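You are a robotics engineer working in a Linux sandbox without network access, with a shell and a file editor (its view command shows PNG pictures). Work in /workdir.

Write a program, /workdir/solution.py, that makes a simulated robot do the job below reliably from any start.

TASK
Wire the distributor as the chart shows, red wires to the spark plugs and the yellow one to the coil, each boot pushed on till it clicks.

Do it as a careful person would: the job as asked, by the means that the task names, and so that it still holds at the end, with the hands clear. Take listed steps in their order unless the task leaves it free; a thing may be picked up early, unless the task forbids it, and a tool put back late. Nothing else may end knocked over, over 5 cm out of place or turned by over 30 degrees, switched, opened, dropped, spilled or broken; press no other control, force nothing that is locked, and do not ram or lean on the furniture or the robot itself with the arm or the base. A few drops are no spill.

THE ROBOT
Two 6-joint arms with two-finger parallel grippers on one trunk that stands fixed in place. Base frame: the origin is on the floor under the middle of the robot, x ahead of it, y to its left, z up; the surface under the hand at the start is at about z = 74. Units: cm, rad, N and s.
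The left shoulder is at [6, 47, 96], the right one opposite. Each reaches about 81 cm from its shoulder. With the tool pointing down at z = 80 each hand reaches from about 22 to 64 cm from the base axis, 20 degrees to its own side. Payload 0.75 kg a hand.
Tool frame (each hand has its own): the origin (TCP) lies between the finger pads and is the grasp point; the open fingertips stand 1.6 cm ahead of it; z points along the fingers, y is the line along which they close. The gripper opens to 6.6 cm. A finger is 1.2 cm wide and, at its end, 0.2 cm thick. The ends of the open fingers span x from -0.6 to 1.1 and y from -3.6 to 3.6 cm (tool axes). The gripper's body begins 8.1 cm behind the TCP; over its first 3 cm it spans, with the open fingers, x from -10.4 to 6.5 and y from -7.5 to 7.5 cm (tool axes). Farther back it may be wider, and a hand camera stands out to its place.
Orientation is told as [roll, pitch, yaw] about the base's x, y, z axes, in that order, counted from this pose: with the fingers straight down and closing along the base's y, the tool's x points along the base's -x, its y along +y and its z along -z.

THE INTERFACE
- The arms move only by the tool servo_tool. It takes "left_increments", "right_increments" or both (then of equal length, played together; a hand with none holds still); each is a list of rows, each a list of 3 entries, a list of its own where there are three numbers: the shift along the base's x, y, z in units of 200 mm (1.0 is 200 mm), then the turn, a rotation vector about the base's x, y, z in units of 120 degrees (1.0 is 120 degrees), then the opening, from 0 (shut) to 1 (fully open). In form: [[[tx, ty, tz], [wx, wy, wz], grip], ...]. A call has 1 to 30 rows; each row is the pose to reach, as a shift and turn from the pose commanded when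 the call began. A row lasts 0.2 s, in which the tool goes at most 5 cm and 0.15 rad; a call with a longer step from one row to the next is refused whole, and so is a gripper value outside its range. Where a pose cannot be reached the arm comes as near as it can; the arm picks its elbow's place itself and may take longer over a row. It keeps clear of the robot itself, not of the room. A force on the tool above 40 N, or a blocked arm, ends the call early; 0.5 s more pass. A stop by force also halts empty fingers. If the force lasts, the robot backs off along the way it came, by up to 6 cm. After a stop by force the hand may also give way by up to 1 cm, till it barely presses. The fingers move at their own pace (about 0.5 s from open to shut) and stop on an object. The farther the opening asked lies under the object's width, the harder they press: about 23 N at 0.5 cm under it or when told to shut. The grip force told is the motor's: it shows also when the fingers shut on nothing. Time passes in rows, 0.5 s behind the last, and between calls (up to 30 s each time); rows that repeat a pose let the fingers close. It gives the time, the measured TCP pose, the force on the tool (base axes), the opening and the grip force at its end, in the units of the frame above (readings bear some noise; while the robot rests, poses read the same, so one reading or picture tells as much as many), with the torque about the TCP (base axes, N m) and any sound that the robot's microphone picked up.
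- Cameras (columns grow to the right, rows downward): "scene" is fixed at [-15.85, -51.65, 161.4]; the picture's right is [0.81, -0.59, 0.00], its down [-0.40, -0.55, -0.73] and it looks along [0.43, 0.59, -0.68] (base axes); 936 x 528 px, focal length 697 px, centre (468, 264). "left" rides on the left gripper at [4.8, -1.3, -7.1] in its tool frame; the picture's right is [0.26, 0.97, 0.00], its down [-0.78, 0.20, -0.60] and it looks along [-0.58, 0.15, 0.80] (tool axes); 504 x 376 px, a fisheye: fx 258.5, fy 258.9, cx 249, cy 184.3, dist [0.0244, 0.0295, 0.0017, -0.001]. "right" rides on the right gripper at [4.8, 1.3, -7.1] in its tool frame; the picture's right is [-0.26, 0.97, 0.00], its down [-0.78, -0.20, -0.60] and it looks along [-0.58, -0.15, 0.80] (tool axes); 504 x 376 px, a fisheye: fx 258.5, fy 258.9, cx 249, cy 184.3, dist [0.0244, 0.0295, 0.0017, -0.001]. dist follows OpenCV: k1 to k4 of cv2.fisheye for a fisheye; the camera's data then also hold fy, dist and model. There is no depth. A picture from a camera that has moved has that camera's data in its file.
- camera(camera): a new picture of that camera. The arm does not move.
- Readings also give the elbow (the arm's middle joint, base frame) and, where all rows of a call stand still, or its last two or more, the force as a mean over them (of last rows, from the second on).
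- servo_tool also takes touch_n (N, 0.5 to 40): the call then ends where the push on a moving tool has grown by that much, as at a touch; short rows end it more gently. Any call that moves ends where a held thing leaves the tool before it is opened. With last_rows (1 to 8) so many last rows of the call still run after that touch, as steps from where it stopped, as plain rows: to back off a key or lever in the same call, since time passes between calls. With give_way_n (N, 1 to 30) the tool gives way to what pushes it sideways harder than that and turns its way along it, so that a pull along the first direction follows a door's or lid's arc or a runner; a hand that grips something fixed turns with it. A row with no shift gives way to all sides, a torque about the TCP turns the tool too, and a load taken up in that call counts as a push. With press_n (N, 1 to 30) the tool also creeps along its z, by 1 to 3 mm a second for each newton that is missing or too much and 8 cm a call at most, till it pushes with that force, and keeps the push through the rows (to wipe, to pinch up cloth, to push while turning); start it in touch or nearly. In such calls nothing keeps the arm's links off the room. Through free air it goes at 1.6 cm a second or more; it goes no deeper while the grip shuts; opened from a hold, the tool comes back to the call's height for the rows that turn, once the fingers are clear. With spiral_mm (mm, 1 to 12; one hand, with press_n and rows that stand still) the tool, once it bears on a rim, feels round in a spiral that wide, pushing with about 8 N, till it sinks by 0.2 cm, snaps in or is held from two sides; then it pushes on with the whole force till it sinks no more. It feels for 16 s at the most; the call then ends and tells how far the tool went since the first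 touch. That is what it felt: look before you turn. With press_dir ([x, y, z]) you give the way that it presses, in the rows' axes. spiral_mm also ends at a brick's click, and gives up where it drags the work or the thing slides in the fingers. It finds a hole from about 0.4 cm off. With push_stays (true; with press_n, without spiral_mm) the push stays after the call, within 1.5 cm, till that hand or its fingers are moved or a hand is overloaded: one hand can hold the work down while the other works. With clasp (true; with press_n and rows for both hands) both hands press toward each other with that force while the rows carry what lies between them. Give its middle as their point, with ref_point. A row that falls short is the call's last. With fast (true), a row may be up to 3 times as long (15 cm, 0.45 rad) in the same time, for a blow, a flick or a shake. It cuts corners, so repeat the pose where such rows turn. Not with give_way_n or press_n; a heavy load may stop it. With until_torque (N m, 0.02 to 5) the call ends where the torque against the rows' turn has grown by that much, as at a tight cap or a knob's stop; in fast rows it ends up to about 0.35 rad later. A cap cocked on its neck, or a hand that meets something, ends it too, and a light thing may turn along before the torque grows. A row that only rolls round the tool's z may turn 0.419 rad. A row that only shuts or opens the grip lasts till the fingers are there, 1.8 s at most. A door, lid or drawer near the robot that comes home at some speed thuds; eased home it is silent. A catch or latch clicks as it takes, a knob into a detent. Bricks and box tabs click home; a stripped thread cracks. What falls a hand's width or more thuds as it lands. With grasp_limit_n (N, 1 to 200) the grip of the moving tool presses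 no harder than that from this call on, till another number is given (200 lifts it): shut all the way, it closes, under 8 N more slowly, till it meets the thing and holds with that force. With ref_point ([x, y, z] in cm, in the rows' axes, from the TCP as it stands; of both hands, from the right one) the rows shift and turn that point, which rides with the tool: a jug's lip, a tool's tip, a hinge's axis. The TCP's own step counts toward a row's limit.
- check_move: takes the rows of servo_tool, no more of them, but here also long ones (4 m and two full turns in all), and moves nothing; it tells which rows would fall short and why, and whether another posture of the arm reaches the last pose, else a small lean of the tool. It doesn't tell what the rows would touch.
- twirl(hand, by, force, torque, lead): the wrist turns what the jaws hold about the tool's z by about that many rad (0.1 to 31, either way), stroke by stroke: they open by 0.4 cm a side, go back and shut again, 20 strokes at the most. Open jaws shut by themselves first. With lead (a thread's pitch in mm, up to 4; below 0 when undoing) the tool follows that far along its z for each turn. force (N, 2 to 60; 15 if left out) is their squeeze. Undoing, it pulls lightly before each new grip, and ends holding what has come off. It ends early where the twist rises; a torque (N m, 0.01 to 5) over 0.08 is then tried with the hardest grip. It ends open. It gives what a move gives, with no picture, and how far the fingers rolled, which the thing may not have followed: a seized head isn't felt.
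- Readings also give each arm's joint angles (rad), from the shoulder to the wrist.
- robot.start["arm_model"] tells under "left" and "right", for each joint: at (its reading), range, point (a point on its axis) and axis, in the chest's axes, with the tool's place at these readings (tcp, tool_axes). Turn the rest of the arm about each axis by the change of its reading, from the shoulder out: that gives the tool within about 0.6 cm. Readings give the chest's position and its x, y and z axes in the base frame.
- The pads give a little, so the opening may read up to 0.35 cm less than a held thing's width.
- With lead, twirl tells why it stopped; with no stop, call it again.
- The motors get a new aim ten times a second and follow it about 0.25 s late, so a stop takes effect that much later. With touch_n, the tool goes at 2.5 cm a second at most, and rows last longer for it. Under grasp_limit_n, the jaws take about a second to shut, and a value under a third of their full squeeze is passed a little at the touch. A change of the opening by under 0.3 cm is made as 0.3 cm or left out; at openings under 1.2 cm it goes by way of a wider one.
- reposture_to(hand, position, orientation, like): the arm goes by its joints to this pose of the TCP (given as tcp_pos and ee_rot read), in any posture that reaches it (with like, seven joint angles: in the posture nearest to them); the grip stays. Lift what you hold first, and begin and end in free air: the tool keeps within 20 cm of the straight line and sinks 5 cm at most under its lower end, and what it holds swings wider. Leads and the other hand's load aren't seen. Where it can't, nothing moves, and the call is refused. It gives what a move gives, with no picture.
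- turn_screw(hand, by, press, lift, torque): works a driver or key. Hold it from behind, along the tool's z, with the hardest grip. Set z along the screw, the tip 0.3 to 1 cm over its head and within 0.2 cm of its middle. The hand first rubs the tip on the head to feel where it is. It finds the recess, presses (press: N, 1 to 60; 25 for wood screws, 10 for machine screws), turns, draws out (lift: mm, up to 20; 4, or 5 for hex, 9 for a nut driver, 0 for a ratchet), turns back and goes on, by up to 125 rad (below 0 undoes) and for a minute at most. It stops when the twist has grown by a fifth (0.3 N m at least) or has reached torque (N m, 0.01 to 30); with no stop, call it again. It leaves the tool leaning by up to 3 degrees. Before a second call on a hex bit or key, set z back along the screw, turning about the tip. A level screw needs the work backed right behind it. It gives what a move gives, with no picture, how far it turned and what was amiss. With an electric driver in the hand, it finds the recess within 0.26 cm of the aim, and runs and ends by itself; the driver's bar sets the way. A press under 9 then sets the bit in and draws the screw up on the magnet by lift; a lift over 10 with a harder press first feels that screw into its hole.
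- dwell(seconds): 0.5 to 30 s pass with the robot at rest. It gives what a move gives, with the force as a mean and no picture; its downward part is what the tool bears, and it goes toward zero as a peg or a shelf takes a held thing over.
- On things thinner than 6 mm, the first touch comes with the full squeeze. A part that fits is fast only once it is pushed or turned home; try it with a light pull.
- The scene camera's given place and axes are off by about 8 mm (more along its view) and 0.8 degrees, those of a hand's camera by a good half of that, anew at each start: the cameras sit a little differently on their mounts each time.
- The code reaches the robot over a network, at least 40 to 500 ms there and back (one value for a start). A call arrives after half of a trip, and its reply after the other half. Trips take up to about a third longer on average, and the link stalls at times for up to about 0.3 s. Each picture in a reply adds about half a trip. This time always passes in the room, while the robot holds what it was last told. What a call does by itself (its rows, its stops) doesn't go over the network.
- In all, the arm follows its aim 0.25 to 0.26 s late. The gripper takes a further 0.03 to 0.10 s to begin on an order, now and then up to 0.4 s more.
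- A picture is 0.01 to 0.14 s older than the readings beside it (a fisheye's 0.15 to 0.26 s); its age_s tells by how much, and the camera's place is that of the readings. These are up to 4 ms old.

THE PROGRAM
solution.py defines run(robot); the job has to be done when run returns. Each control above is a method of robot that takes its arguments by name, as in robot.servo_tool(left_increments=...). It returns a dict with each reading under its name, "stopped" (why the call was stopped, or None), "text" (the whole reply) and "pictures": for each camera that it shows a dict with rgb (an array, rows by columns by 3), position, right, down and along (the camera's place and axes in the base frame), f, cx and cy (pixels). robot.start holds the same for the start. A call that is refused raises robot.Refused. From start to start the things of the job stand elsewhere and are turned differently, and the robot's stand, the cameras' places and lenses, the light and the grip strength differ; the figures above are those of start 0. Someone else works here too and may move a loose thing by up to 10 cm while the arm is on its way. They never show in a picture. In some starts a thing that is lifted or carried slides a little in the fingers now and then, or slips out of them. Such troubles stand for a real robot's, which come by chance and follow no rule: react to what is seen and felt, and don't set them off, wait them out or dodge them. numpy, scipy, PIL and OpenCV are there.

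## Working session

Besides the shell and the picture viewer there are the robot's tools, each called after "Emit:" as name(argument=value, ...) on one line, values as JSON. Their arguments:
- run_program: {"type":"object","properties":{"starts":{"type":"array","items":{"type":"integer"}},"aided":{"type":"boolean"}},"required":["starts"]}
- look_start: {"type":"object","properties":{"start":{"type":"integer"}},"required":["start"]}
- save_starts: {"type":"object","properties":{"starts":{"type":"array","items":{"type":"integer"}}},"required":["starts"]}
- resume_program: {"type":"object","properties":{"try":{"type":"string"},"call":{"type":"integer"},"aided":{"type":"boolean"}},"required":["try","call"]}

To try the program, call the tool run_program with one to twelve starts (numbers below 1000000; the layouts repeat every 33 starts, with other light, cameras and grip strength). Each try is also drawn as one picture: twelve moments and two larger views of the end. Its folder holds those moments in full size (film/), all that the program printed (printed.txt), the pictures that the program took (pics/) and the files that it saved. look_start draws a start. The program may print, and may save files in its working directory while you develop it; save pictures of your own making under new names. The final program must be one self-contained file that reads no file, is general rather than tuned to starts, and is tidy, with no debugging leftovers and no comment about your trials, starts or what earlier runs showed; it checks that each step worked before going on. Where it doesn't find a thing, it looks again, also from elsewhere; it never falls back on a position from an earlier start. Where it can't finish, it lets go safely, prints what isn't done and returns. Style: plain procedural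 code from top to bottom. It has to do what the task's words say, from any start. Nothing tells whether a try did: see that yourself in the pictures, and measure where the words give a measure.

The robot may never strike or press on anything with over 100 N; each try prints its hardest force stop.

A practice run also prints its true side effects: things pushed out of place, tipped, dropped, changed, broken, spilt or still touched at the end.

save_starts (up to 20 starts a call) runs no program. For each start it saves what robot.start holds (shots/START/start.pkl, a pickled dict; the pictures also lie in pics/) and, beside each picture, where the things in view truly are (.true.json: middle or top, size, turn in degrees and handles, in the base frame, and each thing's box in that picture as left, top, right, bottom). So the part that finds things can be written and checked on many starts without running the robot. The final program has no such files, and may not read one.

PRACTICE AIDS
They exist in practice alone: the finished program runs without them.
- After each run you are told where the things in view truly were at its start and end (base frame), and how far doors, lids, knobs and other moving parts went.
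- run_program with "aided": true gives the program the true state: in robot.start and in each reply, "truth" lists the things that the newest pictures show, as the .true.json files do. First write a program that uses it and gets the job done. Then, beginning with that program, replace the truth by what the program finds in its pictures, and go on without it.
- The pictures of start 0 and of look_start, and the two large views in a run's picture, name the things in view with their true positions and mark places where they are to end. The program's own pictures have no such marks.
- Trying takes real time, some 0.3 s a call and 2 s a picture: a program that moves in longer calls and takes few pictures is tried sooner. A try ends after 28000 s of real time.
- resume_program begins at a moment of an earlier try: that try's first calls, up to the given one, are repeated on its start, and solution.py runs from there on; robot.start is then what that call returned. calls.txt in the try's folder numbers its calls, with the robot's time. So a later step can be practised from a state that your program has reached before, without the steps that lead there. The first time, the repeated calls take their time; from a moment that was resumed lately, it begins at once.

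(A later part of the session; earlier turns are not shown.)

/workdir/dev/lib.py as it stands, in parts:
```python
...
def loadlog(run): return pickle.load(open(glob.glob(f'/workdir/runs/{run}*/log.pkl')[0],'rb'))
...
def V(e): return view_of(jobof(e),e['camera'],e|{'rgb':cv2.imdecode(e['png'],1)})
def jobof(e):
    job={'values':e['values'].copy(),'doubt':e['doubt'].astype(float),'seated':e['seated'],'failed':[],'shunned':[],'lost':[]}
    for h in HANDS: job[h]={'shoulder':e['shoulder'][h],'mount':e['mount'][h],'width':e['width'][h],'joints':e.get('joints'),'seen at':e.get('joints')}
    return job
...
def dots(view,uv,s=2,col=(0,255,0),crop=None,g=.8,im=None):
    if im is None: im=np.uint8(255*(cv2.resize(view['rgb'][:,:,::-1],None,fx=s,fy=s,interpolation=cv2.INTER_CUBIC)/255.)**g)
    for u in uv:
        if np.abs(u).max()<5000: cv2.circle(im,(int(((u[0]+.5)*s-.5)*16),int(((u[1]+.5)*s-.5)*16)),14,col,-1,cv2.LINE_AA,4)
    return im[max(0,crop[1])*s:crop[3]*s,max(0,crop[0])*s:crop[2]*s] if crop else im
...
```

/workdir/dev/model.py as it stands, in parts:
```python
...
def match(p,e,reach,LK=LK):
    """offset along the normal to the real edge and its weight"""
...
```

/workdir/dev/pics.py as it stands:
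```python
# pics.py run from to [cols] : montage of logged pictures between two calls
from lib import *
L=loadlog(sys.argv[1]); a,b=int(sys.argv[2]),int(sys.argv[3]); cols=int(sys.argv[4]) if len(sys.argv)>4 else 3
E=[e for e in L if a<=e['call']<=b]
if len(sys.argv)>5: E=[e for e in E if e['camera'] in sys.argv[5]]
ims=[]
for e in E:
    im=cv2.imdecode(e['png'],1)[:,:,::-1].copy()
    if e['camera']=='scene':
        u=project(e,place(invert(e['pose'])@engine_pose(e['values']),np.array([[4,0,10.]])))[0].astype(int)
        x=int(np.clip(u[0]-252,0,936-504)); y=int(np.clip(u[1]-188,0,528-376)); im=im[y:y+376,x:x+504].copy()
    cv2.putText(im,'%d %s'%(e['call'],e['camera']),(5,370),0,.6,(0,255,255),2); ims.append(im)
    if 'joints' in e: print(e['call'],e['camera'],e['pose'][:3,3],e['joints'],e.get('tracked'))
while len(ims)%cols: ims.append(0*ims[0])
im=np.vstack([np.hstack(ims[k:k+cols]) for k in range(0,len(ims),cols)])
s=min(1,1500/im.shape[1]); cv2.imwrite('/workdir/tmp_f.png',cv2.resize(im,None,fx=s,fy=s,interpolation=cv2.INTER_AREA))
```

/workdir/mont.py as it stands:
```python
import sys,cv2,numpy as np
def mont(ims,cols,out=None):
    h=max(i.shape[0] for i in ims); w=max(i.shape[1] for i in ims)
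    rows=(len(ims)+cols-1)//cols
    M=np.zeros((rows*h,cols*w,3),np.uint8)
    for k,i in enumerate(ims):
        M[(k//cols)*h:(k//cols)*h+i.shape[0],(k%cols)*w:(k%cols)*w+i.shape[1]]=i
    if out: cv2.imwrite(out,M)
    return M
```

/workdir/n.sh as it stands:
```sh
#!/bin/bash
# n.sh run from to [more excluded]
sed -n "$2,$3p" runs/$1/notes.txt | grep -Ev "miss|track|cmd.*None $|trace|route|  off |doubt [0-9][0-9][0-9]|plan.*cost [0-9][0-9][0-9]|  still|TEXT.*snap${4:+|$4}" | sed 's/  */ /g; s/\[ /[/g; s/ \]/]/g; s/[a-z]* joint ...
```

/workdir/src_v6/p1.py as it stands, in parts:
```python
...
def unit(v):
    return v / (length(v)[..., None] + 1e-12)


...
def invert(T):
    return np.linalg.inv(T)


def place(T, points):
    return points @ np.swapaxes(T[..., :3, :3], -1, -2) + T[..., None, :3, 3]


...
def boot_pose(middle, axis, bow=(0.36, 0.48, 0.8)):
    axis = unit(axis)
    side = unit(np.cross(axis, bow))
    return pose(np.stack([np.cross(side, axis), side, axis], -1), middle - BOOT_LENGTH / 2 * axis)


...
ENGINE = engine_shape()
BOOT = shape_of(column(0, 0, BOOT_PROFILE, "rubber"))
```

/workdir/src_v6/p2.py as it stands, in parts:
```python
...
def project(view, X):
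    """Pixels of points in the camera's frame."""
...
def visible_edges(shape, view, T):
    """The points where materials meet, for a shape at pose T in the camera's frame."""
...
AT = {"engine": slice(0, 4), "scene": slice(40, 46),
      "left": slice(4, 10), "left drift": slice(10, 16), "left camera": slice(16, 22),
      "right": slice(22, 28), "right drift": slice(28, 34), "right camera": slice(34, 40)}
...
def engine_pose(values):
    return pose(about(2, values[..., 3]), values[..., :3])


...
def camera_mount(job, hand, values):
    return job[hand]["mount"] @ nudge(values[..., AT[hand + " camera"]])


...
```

View /workdir/tmp_f.png

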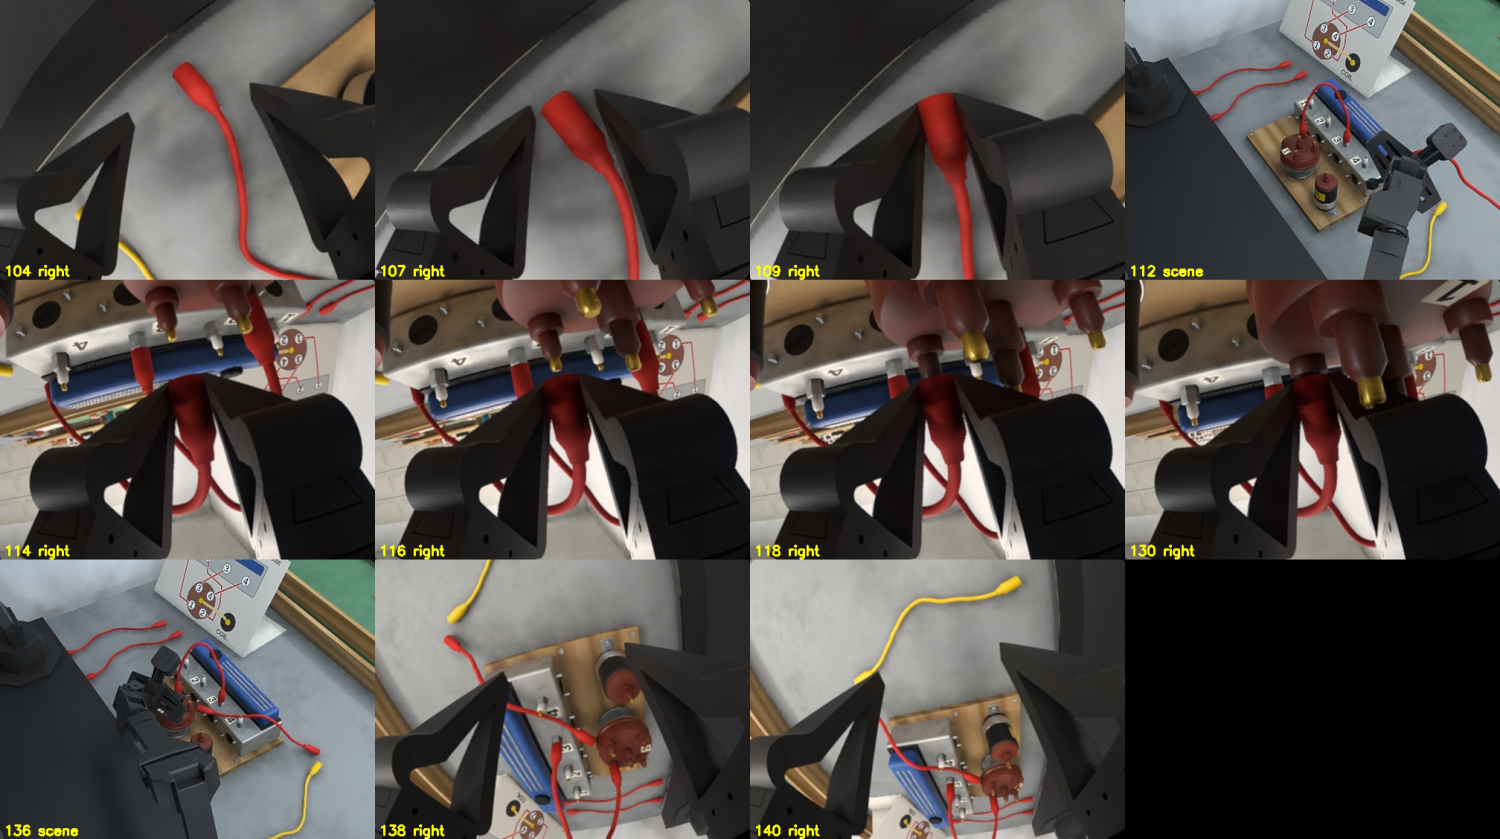

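```bash
cd /workdir; sed -n 936,1008p runs/026_start104/notes.txt | grep -Ev "miss|cmd|route|track" | cut -c1-200 | sed 's/  */ /g'; sed -n 401,450p runs/026_start104/notes.txt | grep -Ev "miss|cmd|route|track" | tail -8| cut -c1-200 | sed 's/  */ /g'; cd dev; python pics.py 026_start104 339 356 4 >/dev/null
```

```text
=== step ['tower 1', 'plug 1'] call 339
 option [38.96 7.22 83.42 0.41 0.6 0.69] doubt 32.3 fit 1.00 bow [-0. -0. -1.] TRUE [39.4, 6.4, 83.3] y-111 t106
 plan left [38.96 7.22 83.42 0.41 0.6 0.69] cost 139.7 slant 63 depth 1.0 skew 0 aside 0.0 roll 350 gap 0.00
 plan left [38.96 7.22 83.42 0.41 0.6 0.69] cost 141.0 slant 63 depth 1.0 skew 0 aside 0.0 roll 350 gap 0.00
 plan left [38.96 7.22 83.42 0.41 0.6 0.69] cost 517.4 slant 55 depth 0.3 skew 0 aside 0.0 roll 110 gap -3.90
 plan right [38.96 7.22 83.42 0.41 0.6 0.69] cost 185.7 slant 63 depth 1.0 skew 0 aside 0.0 roll 0 gap -0.37
 plan right [38.96 7.22 83.42 0.41 0.6 0.69] cost 308.9 slant 63 depth 0.3 skew 0 aside 0.0 roll 0 gap -0.62
 plan right [38.96 7.22 83.42 0.41 0.6 0.69] cost 380.3 slant 70 depth 0.3 skew 0 aside 0.0 roll 350 gap -1.34
 option [ 57.59 -16.24 73.45 -0.54 0.84 0.08] doubt 22.7 fit 0.99 bow [ 0.84 0.49 -0.32] TRUE [56.8, -16.9, 75.0] y-135 t85
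 plan left [ 57.59 -16.24 73.45 -0.54 0.84 0.08] cost 340.7 slant 63 depth 1.0 skew 27 aside 0.0 roll 230 gap -1.54
 plan left [ 57.59 -16.24 73.45 -0.54 0.84 0.08] cost 428.8 slant 63 depth 1.0 skew 27 aside 0.0 roll 240 gap -2.89
 plan left [ 57.59 -16.24 73.45 -0.54 0.84 0.08] cost 264.9 slant 85 depth 0.3 skew 0 aside 0.0 roll 280 gap -0.88
 plan right [ 57.59 -16.24 73.45 -0.54 0.84 0.08] cost 119.7 slant 55 depth 1.0 skew 27 aside 0.0 roll 310 gap -0.39
 plan right [ 57.59 -16.24 73.45 -0.54 0.84 0.08] cost 415.9 slant 40 depth 1.0 skew 27 aside 0.0 roll 300 gap -2.57
 plan right [ 57.59 -16.24 73.45 -0.54 0.84 0.08] cost 44.5 slant 70 depth 1.0 skew 27 aside 0.0 roll 290 gap 0.46
 option [39.05 7.11 83.29 0.53 -0.85 0.02] doubt 35.9 fit 0.83 bow [-0. -0. -1.] TRUE [39.4, 6.4, 83.3] y-111 t106
 plan left [39.05 7.11 83.29 0.53 -0.85 0.02] cost 329.4 slant 63 depth 0.3 skew 0 aside 0.0 roll 350 gap -1.10
 plan left [39.05 7.11 83.29 0.53 -0.85 0.02] cost 271.5 slant 63 depth 0.3 skew 0 aside 0.0 roll 340 gap -0.81
 plan left [39.05 7.11 83.29 0.53 -0.85 0.02] cost 245.7 slant 85 depth 0.3 skew 0 aside 0.0 roll 0 gap -0.36
 plan right [39.05 7.11 83.29 0.53 -0.85 0.02] cost 167.3 slant 55 depth 1.0 skew 0 aside 0.0 roll 340 gap -0.58
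 plan right [39.05 7.11 83.29 0.53 -0.85 0.02] cost 463.5 slant 40 depth 1.0 skew 0 aside 0.0 roll 260 gap -3.37
 plan right [39.05 7.11 83.29 0.53 -0.85 0.02] cost 356.5 slant 55 depth 0.3 skew 0 aside 0.0 roll 330 gap -1.59
 option [38.85 4.53 84.83 0.46 -0.89 -0.03] doubt 38.1 fit 0.82 bow [-0. -0. -1.] TRUE [39.4, 6.4, 83.3] y-111 t106
 plan left [38.85 4.53 84.83 0.46 -0.89 -0.03] cost 321.1 slant 63 depth 0.3 skew 0 aside 0.0 roll 40 gap -1.58
 plan left [38.85 4.53 84.83 0.46 -0.89 -0.03] cost 483.1 slant 63 depth 0.3 skew 0 aside 0.0 roll 50 gap -3.33
 plan left [38.85 4.53 84.83 0.46 -0.89 -0.03] cost 383.0 slant 85 depth 0.3 skew 0 aside 0.0 roll 340 gap -2.01
 plan right [38.85 4.53 84.83 0.46 -0.89 -0.03] cost 62.1 slant 55 depth 1.0 skew 0 aside 0.0 roll 0 gap 0.48
 plan right [38.85 4.53 84.83 0.46 -0.89 -0.03] cost 476.8 slant 40 depth 0.3 skew 0 aside 0.0 roll 250 gap -3.55
 plan right [38.85 4.53 84.83 0.46 -0.89 -0.03] cost 325.6 slant 55 depth 0.3 skew 0 aside 0.0 roll 330 gap -1.52
 option [49.32 16.92 85.81 0.29 0.68 0.67] doubt 55.6 fit 0.61 bow [-0. -0. -1.] TRUE [42.7, 14.0, 85.5] y-31 t1
 option [39.04 7.08 83.24 0.21 -0.54 0.82] doubt 32.3 fit 0.86 bow [-0. -0. -1.] TRUE [39.4, 6.4, 83.3] y-111 t106
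 plan left [39.04 7.08 83.24 0.21 -0.54 0.82] cost 129.1 slant 55 depth 1.0 skew 0 aside 0.0 roll 30 gap -0.45
 plan left [39.04 7.08 83.24 0.21 -0.54 0.82] cost 159.8 slant 55 depth 1.0 skew 0 aside 0.0 roll 30 gap -0.45
 plan left [39.04 7.08 83.24 0.21 -0.54 0.82] cost 482.0 slant 55 depth 0.3 skew 0 aside 0.0 roll 290 gap -2.46
 plan right [39.04 7.08 83.24 0.21 -0.54 0.82] cost 259.5 slant 40 depth 1.0 skew 0 aside 0.0 roll 330 gap -0.83
 plan right [39.04 7.08 83.24 0.21 -0.54 0.82] cost 425.3 slant 40 depth 0.3 skew 0 aside 0.0 roll 240 gap -2.52
 plan right [39.04 7.08 83.24 0.21 -0.54 0.82] cost 465.2 slant 55 depth 0.3 skew 0 aside 0.0 roll 310 gap -2.46
=== step ['tower 1', 'plug 1'] call 356
 plan right [37.93 6.32 81.89 0.59 0.28 0.76] cost 99.7 slant 63 depth 1.0 skew 0 aside 0.0 roll 320 gap -0.20
 plan right [37.93 6.32 81.89 0.59 0.28 0.76] cost 97.3 slant 47 depth 1.0 skew 0 aside 0.0 roll 320 gap -0.27
 plan right [37.93 6.32 81.89 0.59 0.28 0.76] cost 206.3 slant 55 depth 0.3 skew 0 aside 0.0 roll 330 gap -0.34
 plan left [50.83 41.79 74.09 -0.99 -0.12 0.05] cost 17.7 slant 47 depth 1.0 skew 0 aside 0.0 roll 290 gap 0.37
 off [-0.58 0.55 1.35 6.97 13.64 23.17]
 again [50.11 41.57 74.69 -0.99 -0.1 0.06] surprise 2.0 fit 0.96 lying 0.6 TRUE [50.9, 41.2, 74.9] y-84 t90
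 plan left [50.11 41.57 74.69 -0.99 -0.1 0.06] cost 17.8 slant 47 depth 1.0 skew 0 aside 0.0 roll 290 gap 0.37
 off [-0.01 -0.01 0.01 -0.25 -0.02 5.76]
```

View /workdir/tmp_f.png

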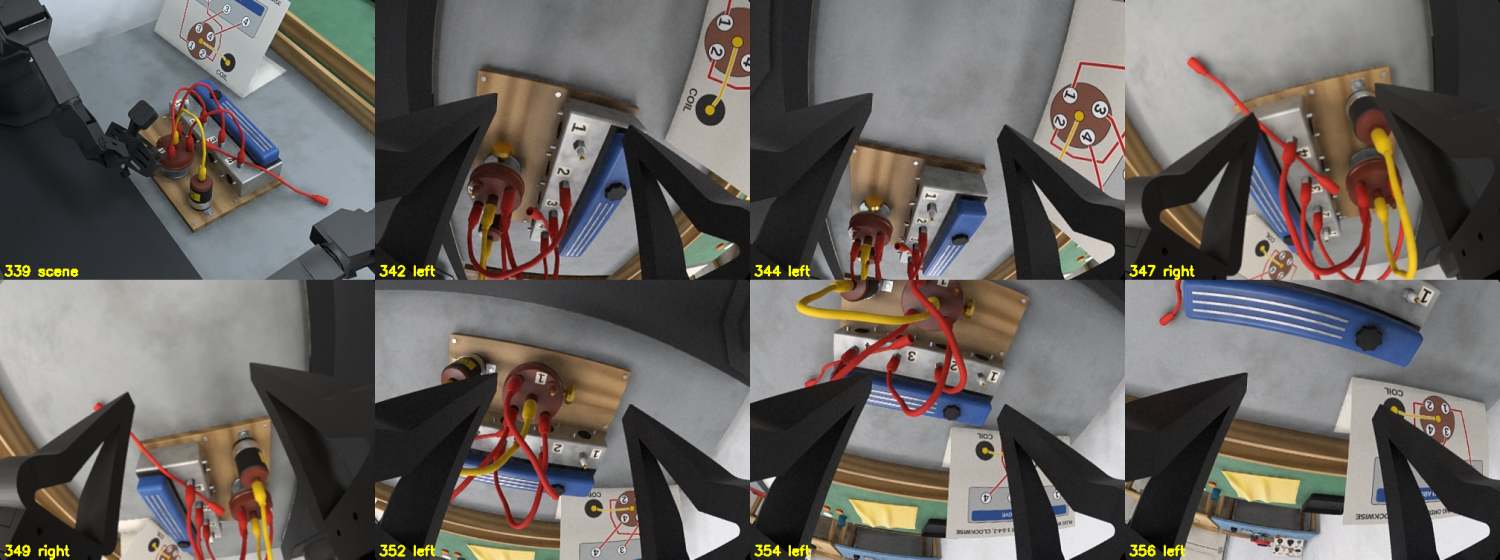

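```bash
cd /workdir; cat > dev/t43.py <<'E'
import re,glob,sys
for run in sys.argv[1:]:
  for d in sorted(glob.glob(f'/workdir/runs/{run}_start*')):
    L=open(d+'/notes.txt').read().splitlines(); last=None; plan=None
    for i,l in enumerate(L):
        if l.startswith('  held mouth'): last=l
        if l.startswith('  plan'): plan=l
        m=re.match(r'  seat (.*) spin (\d+) cost ([\d.]+) .* cable ([\d.]+)',l)
        if m and float(m[3])-float(m[4])>6: print(d.split('/')[-1],i+1,m[1],m[2],'%.1f'%(float(m[3])-float(m[4])),re.sub(' +',' ',last[12:75]),'|',plan[plan.find('cost'):])
E
python dev/t43.py 025 026 | grep -v 026_start27
```

```text
025_start19 484 centre tower 350 6.5  [ 1.05 -0.12 1. ] axis [-0.4 -0.03 -0.92] fit 0.80 w 1.60 w | cost 2.9 slant 40 depth 0.3 skew 0 aside 0.0 roll 330 gap 1.15
025_start19 572 centre tower 350 7.3  [ 1.05 -0.08 1.01] axis [-0.39 -0.02 -0.92] fit 0.81 w 1.57 w | cost 2.9 slant 40 depth 0.3 skew 0 aside 0.0 roll 330 gap 1.15
025_start26 283 tower 4 300 39.5  [ 0.99 -0.02 1.05] axis [-0.83 0.03 -0.55] fit 0.81 w 1.67 w | cost 17.7 slant 55 depth 1.0 skew -27 aside 0.0 roll 290 gap 0.39
025_start26 322 tower 4 310 43.5  [ 1.41 -0.25 0.12] axis [-0.87 0.02 -0.5 ] fit 0.56 w 1.60 w | cost 17.7 slant 55 depth 1.0 skew -27 aside 0.0 roll 290 gap 0.39
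025_start37 289 tower 4 300 41.0  [0.63 0.03 1.39] axis [-0.82 0.01 -0.57] fit 1.00 w 1.66 worl | cost 18.5 slant 55 depth 1.0 skew -27 aside 0.0 roll 290 gap 0.41
026_start104 276 tower 4 310 16.0  [1. 0.06 1.32] axis [-0.81 0.05 -0.58] fit 0.99 w 1.65 worl | cost 18.3 slant 55 depth 1.0 skew -27 aside 0.0 roll 290 gap 0.39
026_start104 328 tower 4 310 20.7  [1. 0.05 1.26] axis [-0.81 0.02 -0.58] fit 0.89 w 1.57 worl | cost 18.3 slant 55 depth 1.0 skew -27 aside 0.0 roll 290 gap 0.39
026_start104 459 tower 4 300 6.9  [1.06 0.03 2.18] axis [-0.71 0. -0.71] fit 0.99 w 1.68 worl | cost 17.8 slant 47 depth 1.0 skew 0 aside 0.0 roll 290 gap 0.37
026_start108 453 tower 4 290 24.7  [ 0.29 -0.05 2.58] axis [-0.25 0.01 -0.97] fit 0.84 w 1.56 w | cost 8.4
026_start114 415 tower 4 300 7.1  [1.32 0.09 1.8 ] axis [-0.81 -0.01 -0.59] fit 0.91 w 1.68 worl | cost 27.0 slant 55 depth 1.0 skew 0 aside 0.0 roll 290 gap 0.37
026_start116 401 tower 4 340 15.2  [1.46 0.05 1.69] axis [-0.87 0. -0.5 ] fit 1.00 w 1.59 worl | cost 4.9 slant 55 depth 1.0 skew 0 aside 0.0 roll 330 gap 0.57
026_start128 437 centre tower 280 80.6  [1.46 0.02 1.09] axis [-1. 0.01 -0.05] fit 0.82 w 1.59 worl | cost 12.6 slant 63 depth 1.0 skew 14 aside 0.0 roll 290 gap 0.44
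026_start131 292 tower 4 310 13.7  [ 1.27 -0.2 1.62] axis [-0.83 0. -0.56] fit 0.89 w 1.68 w | cost 16.7 slant 55 depth 1.0 skew -14 aside 0.0 roll 290 gap 0.41
```

```bash
cd /workdir; W=170 ./n.sh 026_start131 340 640 "push " | head -75
```

```text
=== step ['plug 4'] call 130
 option [49.51 -23.86 79.69 -0.17 0.32 0.93] doubt 0.0 fit 0.98  TRUE [49.1, -24.0, 79.6] y122 t26
 plan right [49.51 -23.86 79.69 -0.17 0.32 0.93] cost 1.0 slant 47 depth 0.3 roll 40 gap 3.64
 again [49.56 -23.9 79.69 -0.2 0.37 0.9] surprise 0.4 fit 0.97 lying 386.3 TRUE [49.1, -24.0, 79.6] y122 t26
 plan right [49.56 -23.9 79.69 -0.2 0.37 0.9] cost 1.0 slant 47 depth 0.3 roll 30 gap 3.69
 again [49.59 -23.87 79.69 -0.21 0.35 0.91] surprise 0.2 fit 0.93 lying 491.3 TRUE [49.1, -24.0, 79.6] y122 t26
 held mouth [0.98 -0.17 1.34] axis [-0.72 -0.03 -0.69] fit 0.80 w 1.66 world [49.44 -23.82 79.67 -0.17 0.37 0.91] TRUE [49.0, -24.0, 79.6] y122 t26
 seat plug 4 spin 110 cost 0.6 [0.47 0.49 1.69 1.08 0.73 -1.69] cable 0.4
 held mouth [0.99 -0.16 1.33] axis [-0.73 -0.03 -0.69] fit 0.86 w 1.66 world [47.92 -12.17 89.75 -0. 0.01 1.] TRUE [47.6, -12.3, 89.8] y113 t2
 over [0.21 -0.19 4.3] lean [-0. 0.01]
 held mouth [0.99 -0.17 1.32] axis [-0.73 -0.03 -0.69] fit 0.78 w 1.66 world [47.65 -12.03 87.95 -0.01 0. 1.] TRUE [47.3, -12.2, 87.9] y114 t2
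 over [-0.05 -0.03 2.54] lean [-0.01 -0.]
 held mouth [0.99 -0.17 1.34] axis [-0.72 -0.03 -0.69] fit 0.71 w 1.59 world [47.76 -11.96 86.89 0. -0.01 1.] TRUE [47.3, -12.3, 86.9] y106 t8
 over [0.05 0.05 1.52] lean [0. -0.02]
 held mouth [0.97 -0.14 1.36] axis [-0.72 -0.05 -0.7] fit 0.63 w 1.56 world [48.09 -11.85 85.65 0.03 -0.02 1.] TRUE [47.6, -12.2, 85.7] y102 t9
 stuck [0.31 0.16 0.21] bias [0.22 0.11 0.]
 TEXT 160   stopped in row 7 (right hand): the force on the tool passed its limit at 40 N
 cmd right 7 t 386.5 F [1.3, 2.6, -3.3] w 1.56 stopped in row 7 (right hand): the force on the tool passed its limit at 40 N
 seat plug 4 spin 110 cost 0.4 [0.48 0.48 1.69 1.07 0.73 -1.69] cable 0.4
 held mouth [0.97 -0.11 1.36] axis [-0.72 -0.05 -0.7] fit 0.64 w 1.56 world [48.29 -11.76 90.75 -0. -0.02 1.] TRUE [47.9, -12.2, 90.8] y103 t10
 over [0.36 0.17 5.3] lean [-0. -0.03]
 held mouth [0.97 -0.13 1.37] axis [-0.72 -0.05 -0.7] fit 0.75 w 1.56 world [48.09 -11.83 88.45 -0.01 -0.01 1.] TRUE [47.7, -12.2, 88.5] y104 t9
 over [0.19 0.04 3.02] lean [-0.01 -0.01]
 held mouth [0.96 -0.14 1.38] axis [-0.71 -0.04 -0.7] fit 0.78 w 1.56 world [47.93 -11.86 88.11 -0.01 0. 1.] TRUE [47.5, -12.3, 88.2] y104 t8
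 over [0.02 -0. 2.65] lean [-0.01 -0.]
 held mouth [0.96 -0.15 1.38] axis [-0.71 -0.04 -0.7] fit 0.71 w 1.56 world [47.97 -11.8 86.77 -0.01 -0. 1.] TRUE [47.5, -12.2, 86.8] y104 t8
 over [0.06 0.05 1.31] lean [-0.01 -0.01]
 held mouth [0.95 -0.13 1.39] axis [-0.71 -0.05 -0.71] fit 0.72 w 1.56 world [48.06 -11.83 85.66 0.02 -0.01 1.] TRUE [47.6, -12.2, 85.7] y102 t8
 stuck [0.1 0.04 0.21] bias [0.28 0.15 0.]
 seat plug 4 spin 110 cost 0.4 [0.48 0.48 1.68 1.04 0.72 -1.66] cable 0.4
 held mouth [0.95 -0.14 1.39] axis [-0.71 -0.04 -0.71] fit 0.71 w 1.56 world [47.92 -11.82 89.54 0.01 0. 1.] TRUE [47.5, -12.2, 89.6] y103 t7
 over [-0.09 0.02 4.05] lean [0.01 -0.]
 held mouth [0.95 -0.15 1.4] axis [-0.7 -0.04 -0.71] fit 0.72 w 1.56 world [48.09 -11.82 88.1 -0.01 -0. 1.] TRUE [47.7, -12.2, 88.1] y103 t8
 over [0.13 0.03 2.66] lean [-0.01 -0.01]
 held mouth [0.94 -0.16 1.4] axis [-0.7 -0.04 -0.71] fit 0.74 w 1.56 world [48.03 -11.91 86.71 -0. 0. 1.] TRUE [47.6, -12.3, 86.7] y103 t7
 over [0.07 -0.06 1.27] lean [-0. -0.]
 held mouth [0.93 -0.14 1.41] axis [-0.7 -0.04 -0.71] fit 0.71 w 1.56 world [48.05 -11.82 85.67 0.02 -0.01 1.] TRUE [47.6, -12.2, 85.7] y102 t7
 stuck [0.03 0.04 0.2] bias [0.3 0.17 0.]
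=== result plug 4 False 
=== step ['plug 4'] call 205
 option [49.32 -20. 77.65 -0.15 -0.21 0.97] doubt 27.7 fit 0.77  TRUE [49.0, -19.9, 77.7] y126 t4
 option [49.13 -20.07 78.1 -0.11 -0.05 0.99] doubt 8.1 fit 0.85  TRUE [49.0, -19.9, 77.7] y126 t4
 plan right [49.13 -20.07 78.1 -0.11 -0.05 0.99] cost 1.0 slant 47 depth 0.3 roll 130 gap 1.09
 again [49.35 -19.86 77.72 -0.1 -0.05 0.99] surprise 0.1 fit 0.96 lying 338.5 TRUE [49.0, -19.9, 77.7] y126 t4
 plan right [49.35 -19.86 77.72 -0.1 -0.05 0.99] cost 1.1 slant 47 depth 0.3 roll 110 gap 1.08
 again [49.42 -19.82 77.73 -0.07 -0.02 1.] surprise 0.3 fit 0.96 lying 406.9 TRUE [49.0, -19.9, 77.7] y126 t4
 again [49.36 -19.85 77.7 -0.08 -0.02 1.] surprise 0.1 fit 0.93 lying 498.6 TRUE [49.0, -19.9, 77.7] y126 t4
 held mouth [1.12 -0.14 1.38] axis [-0.75 -0.03 -0.66] fit 0.88 w 1.68 world [49.16 -19.79 77.68 -0.04 0.01 1.] TRUE [48.8, -19.9, 77.7] y126 t3
 seat plug 4 spin 190 cost 0.4 [0.47 0.49 1.7 1.16 0.73 -1.77] cable 0.2
 held mouth [1.13 -0.14 1.37] axis [-0.75 -0.03 -0.66] fit 0.84 w 1.68 world [47.92 -11.97 89.53 -0. 0. 1.] TRUE [47.6, -12.1, 89.6] y121 t1
 over [0.18 -0.02 4.06] lean [-0. -0.]
 held mouth [1.14 -0.15 1.36] axis [-0.75 -0.03 -0.66] fit 0.84 w 1.68 world [47.84 -11.94 88.12 -0. 0. 1.] TRUE [47.5, -12.1, 88.1] y121 t1
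 over [0.12 0.02 2.7] lean [-0. -0.]
 held mouth [1.13 -0.15 1.36] axis [-0.75 -0.03 -0.66] fit 0.84 w 1.68 world [47.82 -11.98 86.81 -0. 0.01 1.] TRUE [47.4, -12.1, 86.8] y121 t1
 over [0.11 -0.03 1.37] lean [-0. 0.]
 held mouth [0.64 -0.19 1.57] axis [-0.48 0. -0.88] fit 0.77 w 1.59 world [47.91 -12.34 85.58 -0.09 -0.33 0.94] TRUE [47.6, -12.4, 85.6] y105 t13
 stuck [0.4 0.31 0.27] bias [0. 0. 0.]
 TEXT 241   stopped in row 6 (right hand): the force on the tool passed its limit at 40 N
 cmd right 7 t 512.9 F [5.8, 2.1, -1.1] w 1.59 stopped in row 6 (right hand): the force on the tool passed its limit at 40 N
 seat plug 4 spin 190 cost 0.2 [0.46 0.49 1.71 1.17 0.74 -1.78] cable 0.2
 TEXT 242   stopped in row 5 (right hand): the force on the tool passed its limit at 40 N
 cmd right 6 t 514.7 F [0.9, 1.1, -2.2] w 1.59 stopped in row 5 (right hand): the force on the tool passed its limit at 40 N
 TEXT 243   stopped in row 4 (right hand): the force on the tool passed its limit at 40 N
 cmd right 12 t 516.3 F [-11.2, -13.9, 9.0] w 1.56 stopped in row 4 (right hand): the force on the tool passed its limit at 40 N
=== result plug 4 False 
=== step ['plug 4'] call 246
 option [47.41 -9.5 83.96 0.04 -0.18 0.98] doubt 10.8 fit 0.99  TRUE [47.8, -12.5, 86.0] y103 t17
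 plan right [47.41 -9.5 83.96 0.04 -0.18 0.98] cost 24.6 slant 40 depth 0.3 roll 200 gap 0.13
 option [47.45 -10.7 84.76 0.01 -0.18 0.98] doubt 10.4 fit 0.91  TRUE [47.8, -12.5, 86.0] y103 t17
```

```bash
cd /workdir; sed -n 372,425p runs/026_start131/notes.txt | grep -v "cmd right 1 " | cut -c1-150 | sed 's/  */ /g'; cd dev; python pics.py 026_start131 138 162 4 >/dev/null
```

```text
 over [ 0.21 -0.19 4.3 ] lean [-0. 0.01]
 cmd right 6 t 364.9 F [4.1, 0.6, 4.9] w 1.66 None 
 miss [-0.05 -0.02 0.02] mrad [ -1. -2. 4. 7. 1. -11.] moved [ 3. 34. 16. 63. -19. -75.] at [ 0.47 0.51 1.7 1.12 0.71 -1.75]
track right blur 2.8 [310] [672] chi2 0.1
 still 0.78
 held mouth [ 0.99 -0.17 1.32] axis [-0.73 -0.03 -0.69] fit 0.78 w 1.66 world [ 47.65 -12.03 87.95 -0.01 0. 1. ] TRUE [47.3, -12.2, 87.9] y
 over [-0.05 -0.03 2.54] lean [-0.01 -0. ]
 cmd right 5 t 367.7 F [-3.9, -3.9, 6.7] w 1.59 None 
 miss [0.05 0.03 0.34] mrad [-1. -6. 2. 10. 1. -2.] moved [ 0. 29. 2. 33. -12. -37.] at [ 0.47 0.54 1.7 1.16 0.7 -1.8 ]
track right blur 2.4 [272] [620] chi2 0.3
 still 0.71
 held mouth [ 0.99 -0.17 1.34] axis [-0.72 -0.03 -0.69] fit 0.71 w 1.59 world [ 47.76 -11.96 86.89 0. -0.01 1. ] TRUE [47.3, -12.3, 86.9] y
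 over [0.05 0.05 1.52] lean [ 0. -0.02]
 cmd right 5 t 370.4 F [-2.9, -2.3, 8.6] w 1.59 None 
 miss [0.2 0.01 0.55] mrad [-3. -8. -2. 6. 3. -2.] moved [ 4. 20. 1. 1. -15. -19.] at [ 0.48 0.56 1.71 1.18 0.69 -1.82]
 push [ 0.11 0.08 -0.26] [5.2, 2.0, 9.1] TRUE [47.6, -12.3, 86.2] y105 t9
 push [ 0.1 0.07 -0.34] [1.9, 3.1, 9.6] TRUE [47.6, -12.3, 86.1] y105 t9
 push [ 0.12 0.09 -0.42] [5.5, 3.0, 13.2] TRUE [47.6, -12.3, 86.0] y105 t9
 push [ 0.12 0.08 -0.46] [12.7, 5.9, 16.0] TRUE [47.6, -12.3, 86.0] y104 t9
 push [ 0.14 0.05 -0.47] [3.8, 2.4, 18.9] TRUE [47.6, -12.3, 85.9] y104 t9
 push [ 0.12 0.07 -0.55] [5.2, 4.7, 20.3] TRUE [47.6, -12.3, 85.9] y104 t9
 push [ 0.16 0.08 -0.68] [4.9, 3.9, 24.7] TRUE [47.6, -12.2, 85.7] y103 t9
 push [ 0.17 0.08 -0.68] [5.9, 2.0, 28.2] TRUE [47.6, -12.2, 85.7] y103 t9
 push [ 0.17 0.08 -0.68] [6.3, 3.3, 29.4] TRUE [47.6, -12.2, 85.7] y103 t9
 push [ 0.18 0.07 -0.68] [5.3, 3.3, 33.4] TRUE [47.6, -12.2, 85.7] y103 t9
 cmd right 4 t 383.5 F [-2.3, -0.1, -1.7] w 1.56 None 
track right blur 2.5 [184] [496] chi2 0.4
 still 0.63
 held mouth [ 0.97 -0.14 1.36] axis [-0.72 -0.05 -0.7 ] fit 0.63 w 1.56 world [ 48.09 -11.85 85.65 0.03 -0.02 1. ] TRUE [47.6, -12.2, 85.7] y
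 stuck [0.31 0.16 0.21] bias [0.22 0.11 0. ]
 TEXT 160 right joints allow a turn about the tool's z of: [4.712, -1.222] | stops so far: 1, the hardest at 40 N | stopped in row 7 (right hand): t
 cmd right 7 t 386.5 F [1.3, 2.6, -3.3] w 1.56 stopped in row 7 (right hand): the force on the tool passed its limit at 40 N (the readings are from a
 seat plug 4 spin 110 cost 0.4 [ 0.48 0.48 1.69 1.07 0.73 -1.69] cable 0.4
 route [0 0 0] cost 11 cable lack 0.0
 cmd right 6 t 388.6 F [0.6, 1.4, -8.1] w 1.56 None 
 miss [0.41 0.11 1.06] mrad [ -4. -12. -9. 10. 3. -4.] moved [ -8. -72. -12. -56. 58. 20.] at [ 0.48 0.49 1.67 1.06 0.73 -1.67]
track right blur 2.8 [366] [655] chi2 0.2
 still 0.64
 held mouth [ 0.97 -0.11 1.36] axis [-0.72 -0.05 -0.7 ] fit 0.64 w 1.56 world [ 48.29 -11.76 90.75 -0. -0.02 1. ] TRUE [47.9, -12.2, 90.8] y
 over [0.36 0.17 5.3 ] lean [-0. -0.03]
 cmd right 7 t 391.8 F [3.7, 0.0, 3.8] w 1.56 None 
 miss [0.17 0.03 0.54] mrad [ -3. -7. -2. 9. 3. -10.] moved [ 8. 40. 25. 26. -41. -57.] at [ 0.48 0.51 1.69 1.1 0.69 -1.74]
track right blur 2.5 [353] [736] chi2 0.1
 still 0.75
```

View /workdir/tmp_f.png

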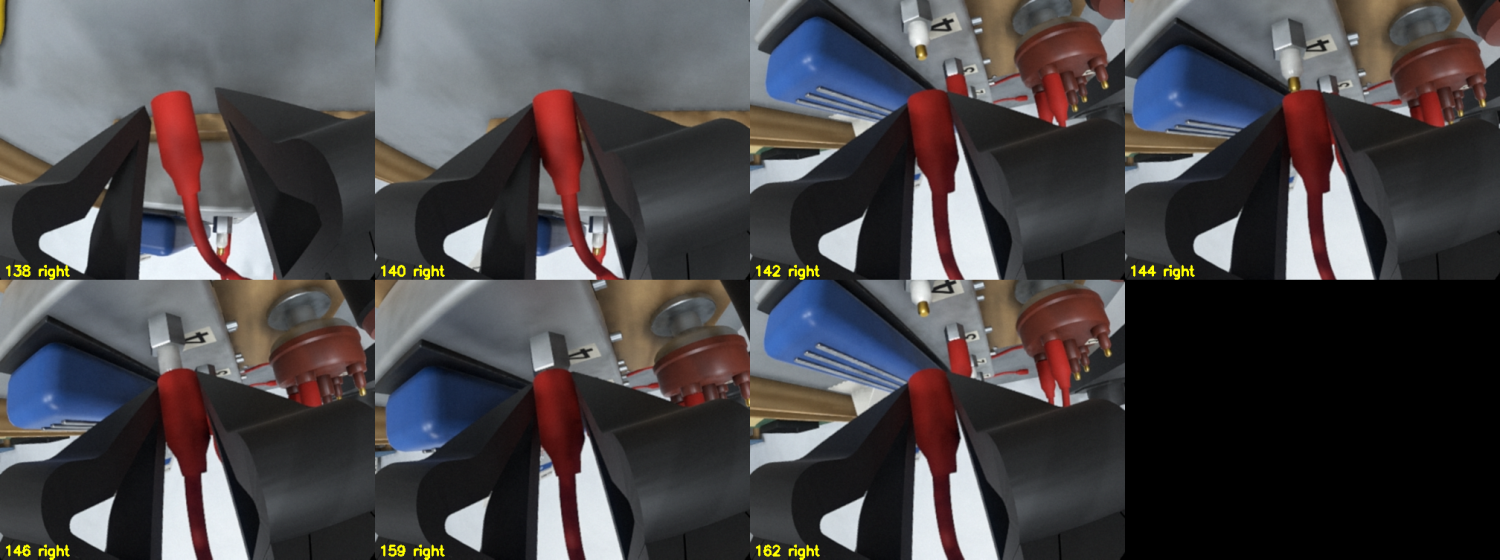

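```bash
cd /workdir/dev; cat > ov.py <<'E'
# ov.py run calls... : engine model overlay
from lib import *
L=loadlog(sys.argv[1]); ims=[]
for c in map(int,sys.argv[2:]):
    e=[e for e in L if e['call']==c][0]; v=V(e); v['pose']=e['pose']
    T=invert(e['pose'])@engine_pose(e['values'])
    pts=visible_edges(ENGINE,v,T)[0]
    ims.append(dots(v,project(v,place(T,pts)),3,crop=(0,0,500,200)))
    print(c,e['values'][:4],e['values'][AT[e['camera']+' camera']]*[100,100,100,1,1,1])
cv2.imwrite('/workdir/tmp_f.png',np.vstack(ims))
E
python ov.py 026_start131 144 146
```

```text
144 [36.75  0.06 73.99  0.01] [-0.44  0.47  0.32  0.12 -0.04  0.74]
146 [36.75  0.06 73.99  0.01] [-0.44  0.48  0.32  0.12 -0.04  0.74]
```

View /workdir/tmp_f.png

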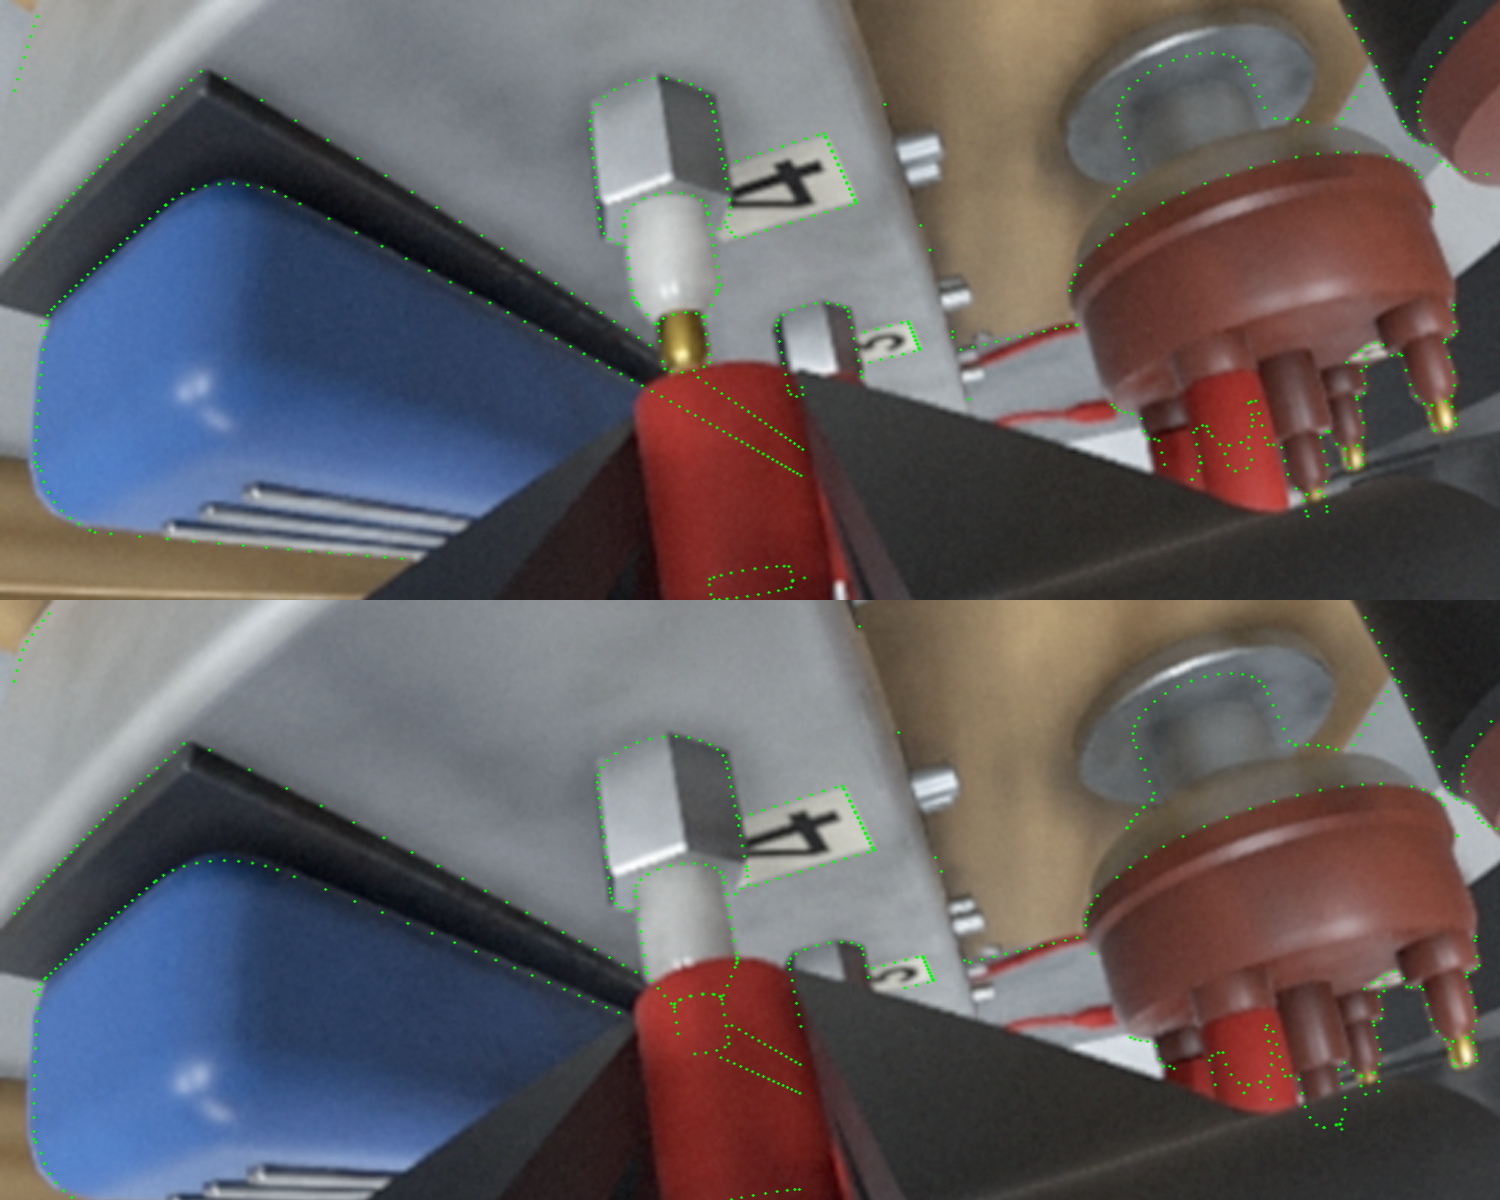

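```bash
cd /workdir/dev; cat > ovb.py <<'E'
# ovb.py run call:mx,my,mz,ax,ay,az ... : held boot overlay
from lib import *
L=loadlog(sys.argv[1]); ims=[]
for a in sys.argv[2:]:
    c,p=a.split(':'); c=int(c); p=np.array(p.split(','),float)
    e=[e for e in L if e['call']==c][0]; v=V(e); v['pose']=e['pose']; job=jobof(e)
    held=boot_pose(p[:3]+2.1*unit(p[3:]),p[3:]); tc=invert(camera_mount(job,e['camera'],job['values']))
    pts=visible_edges(BOOT,v,tc@held)[0]; F=v['fingers'].copy(); v['fingers']*=0
    allp=visible_edges(BOOT,v,tc@held)[0]
    im=dots(v,project(v,place(tc@held,allp)),3,col=(255,255,0))
    cs=cv2.findContours(cv2.resize(F,None,fx=3,fy=3,interpolation=cv2.INTER_NEAREST),cv2.RETR_EXTERNAL,cv2.CHAIN_APPROX_SIMPLE)[0]; cv2.drawContours(im,cs,-1,(255,0,255),1)
    ims.append(dots(v,project(v,place(tc@held,pts)),3,crop=(165,90,330,280),im=im))
cv2.imwrite('/workdir/tmp_f.png',np.hstack(ims))
E
python ovb.py 026_start131 140:.98,-.17,1.34,-.72,-.03,-.69 144:.99,-.17,1.32,-.73,-.03,-.69 146:.99,-.17,1.34,-.72,-.03,-.69
```

```text
(no output)
```

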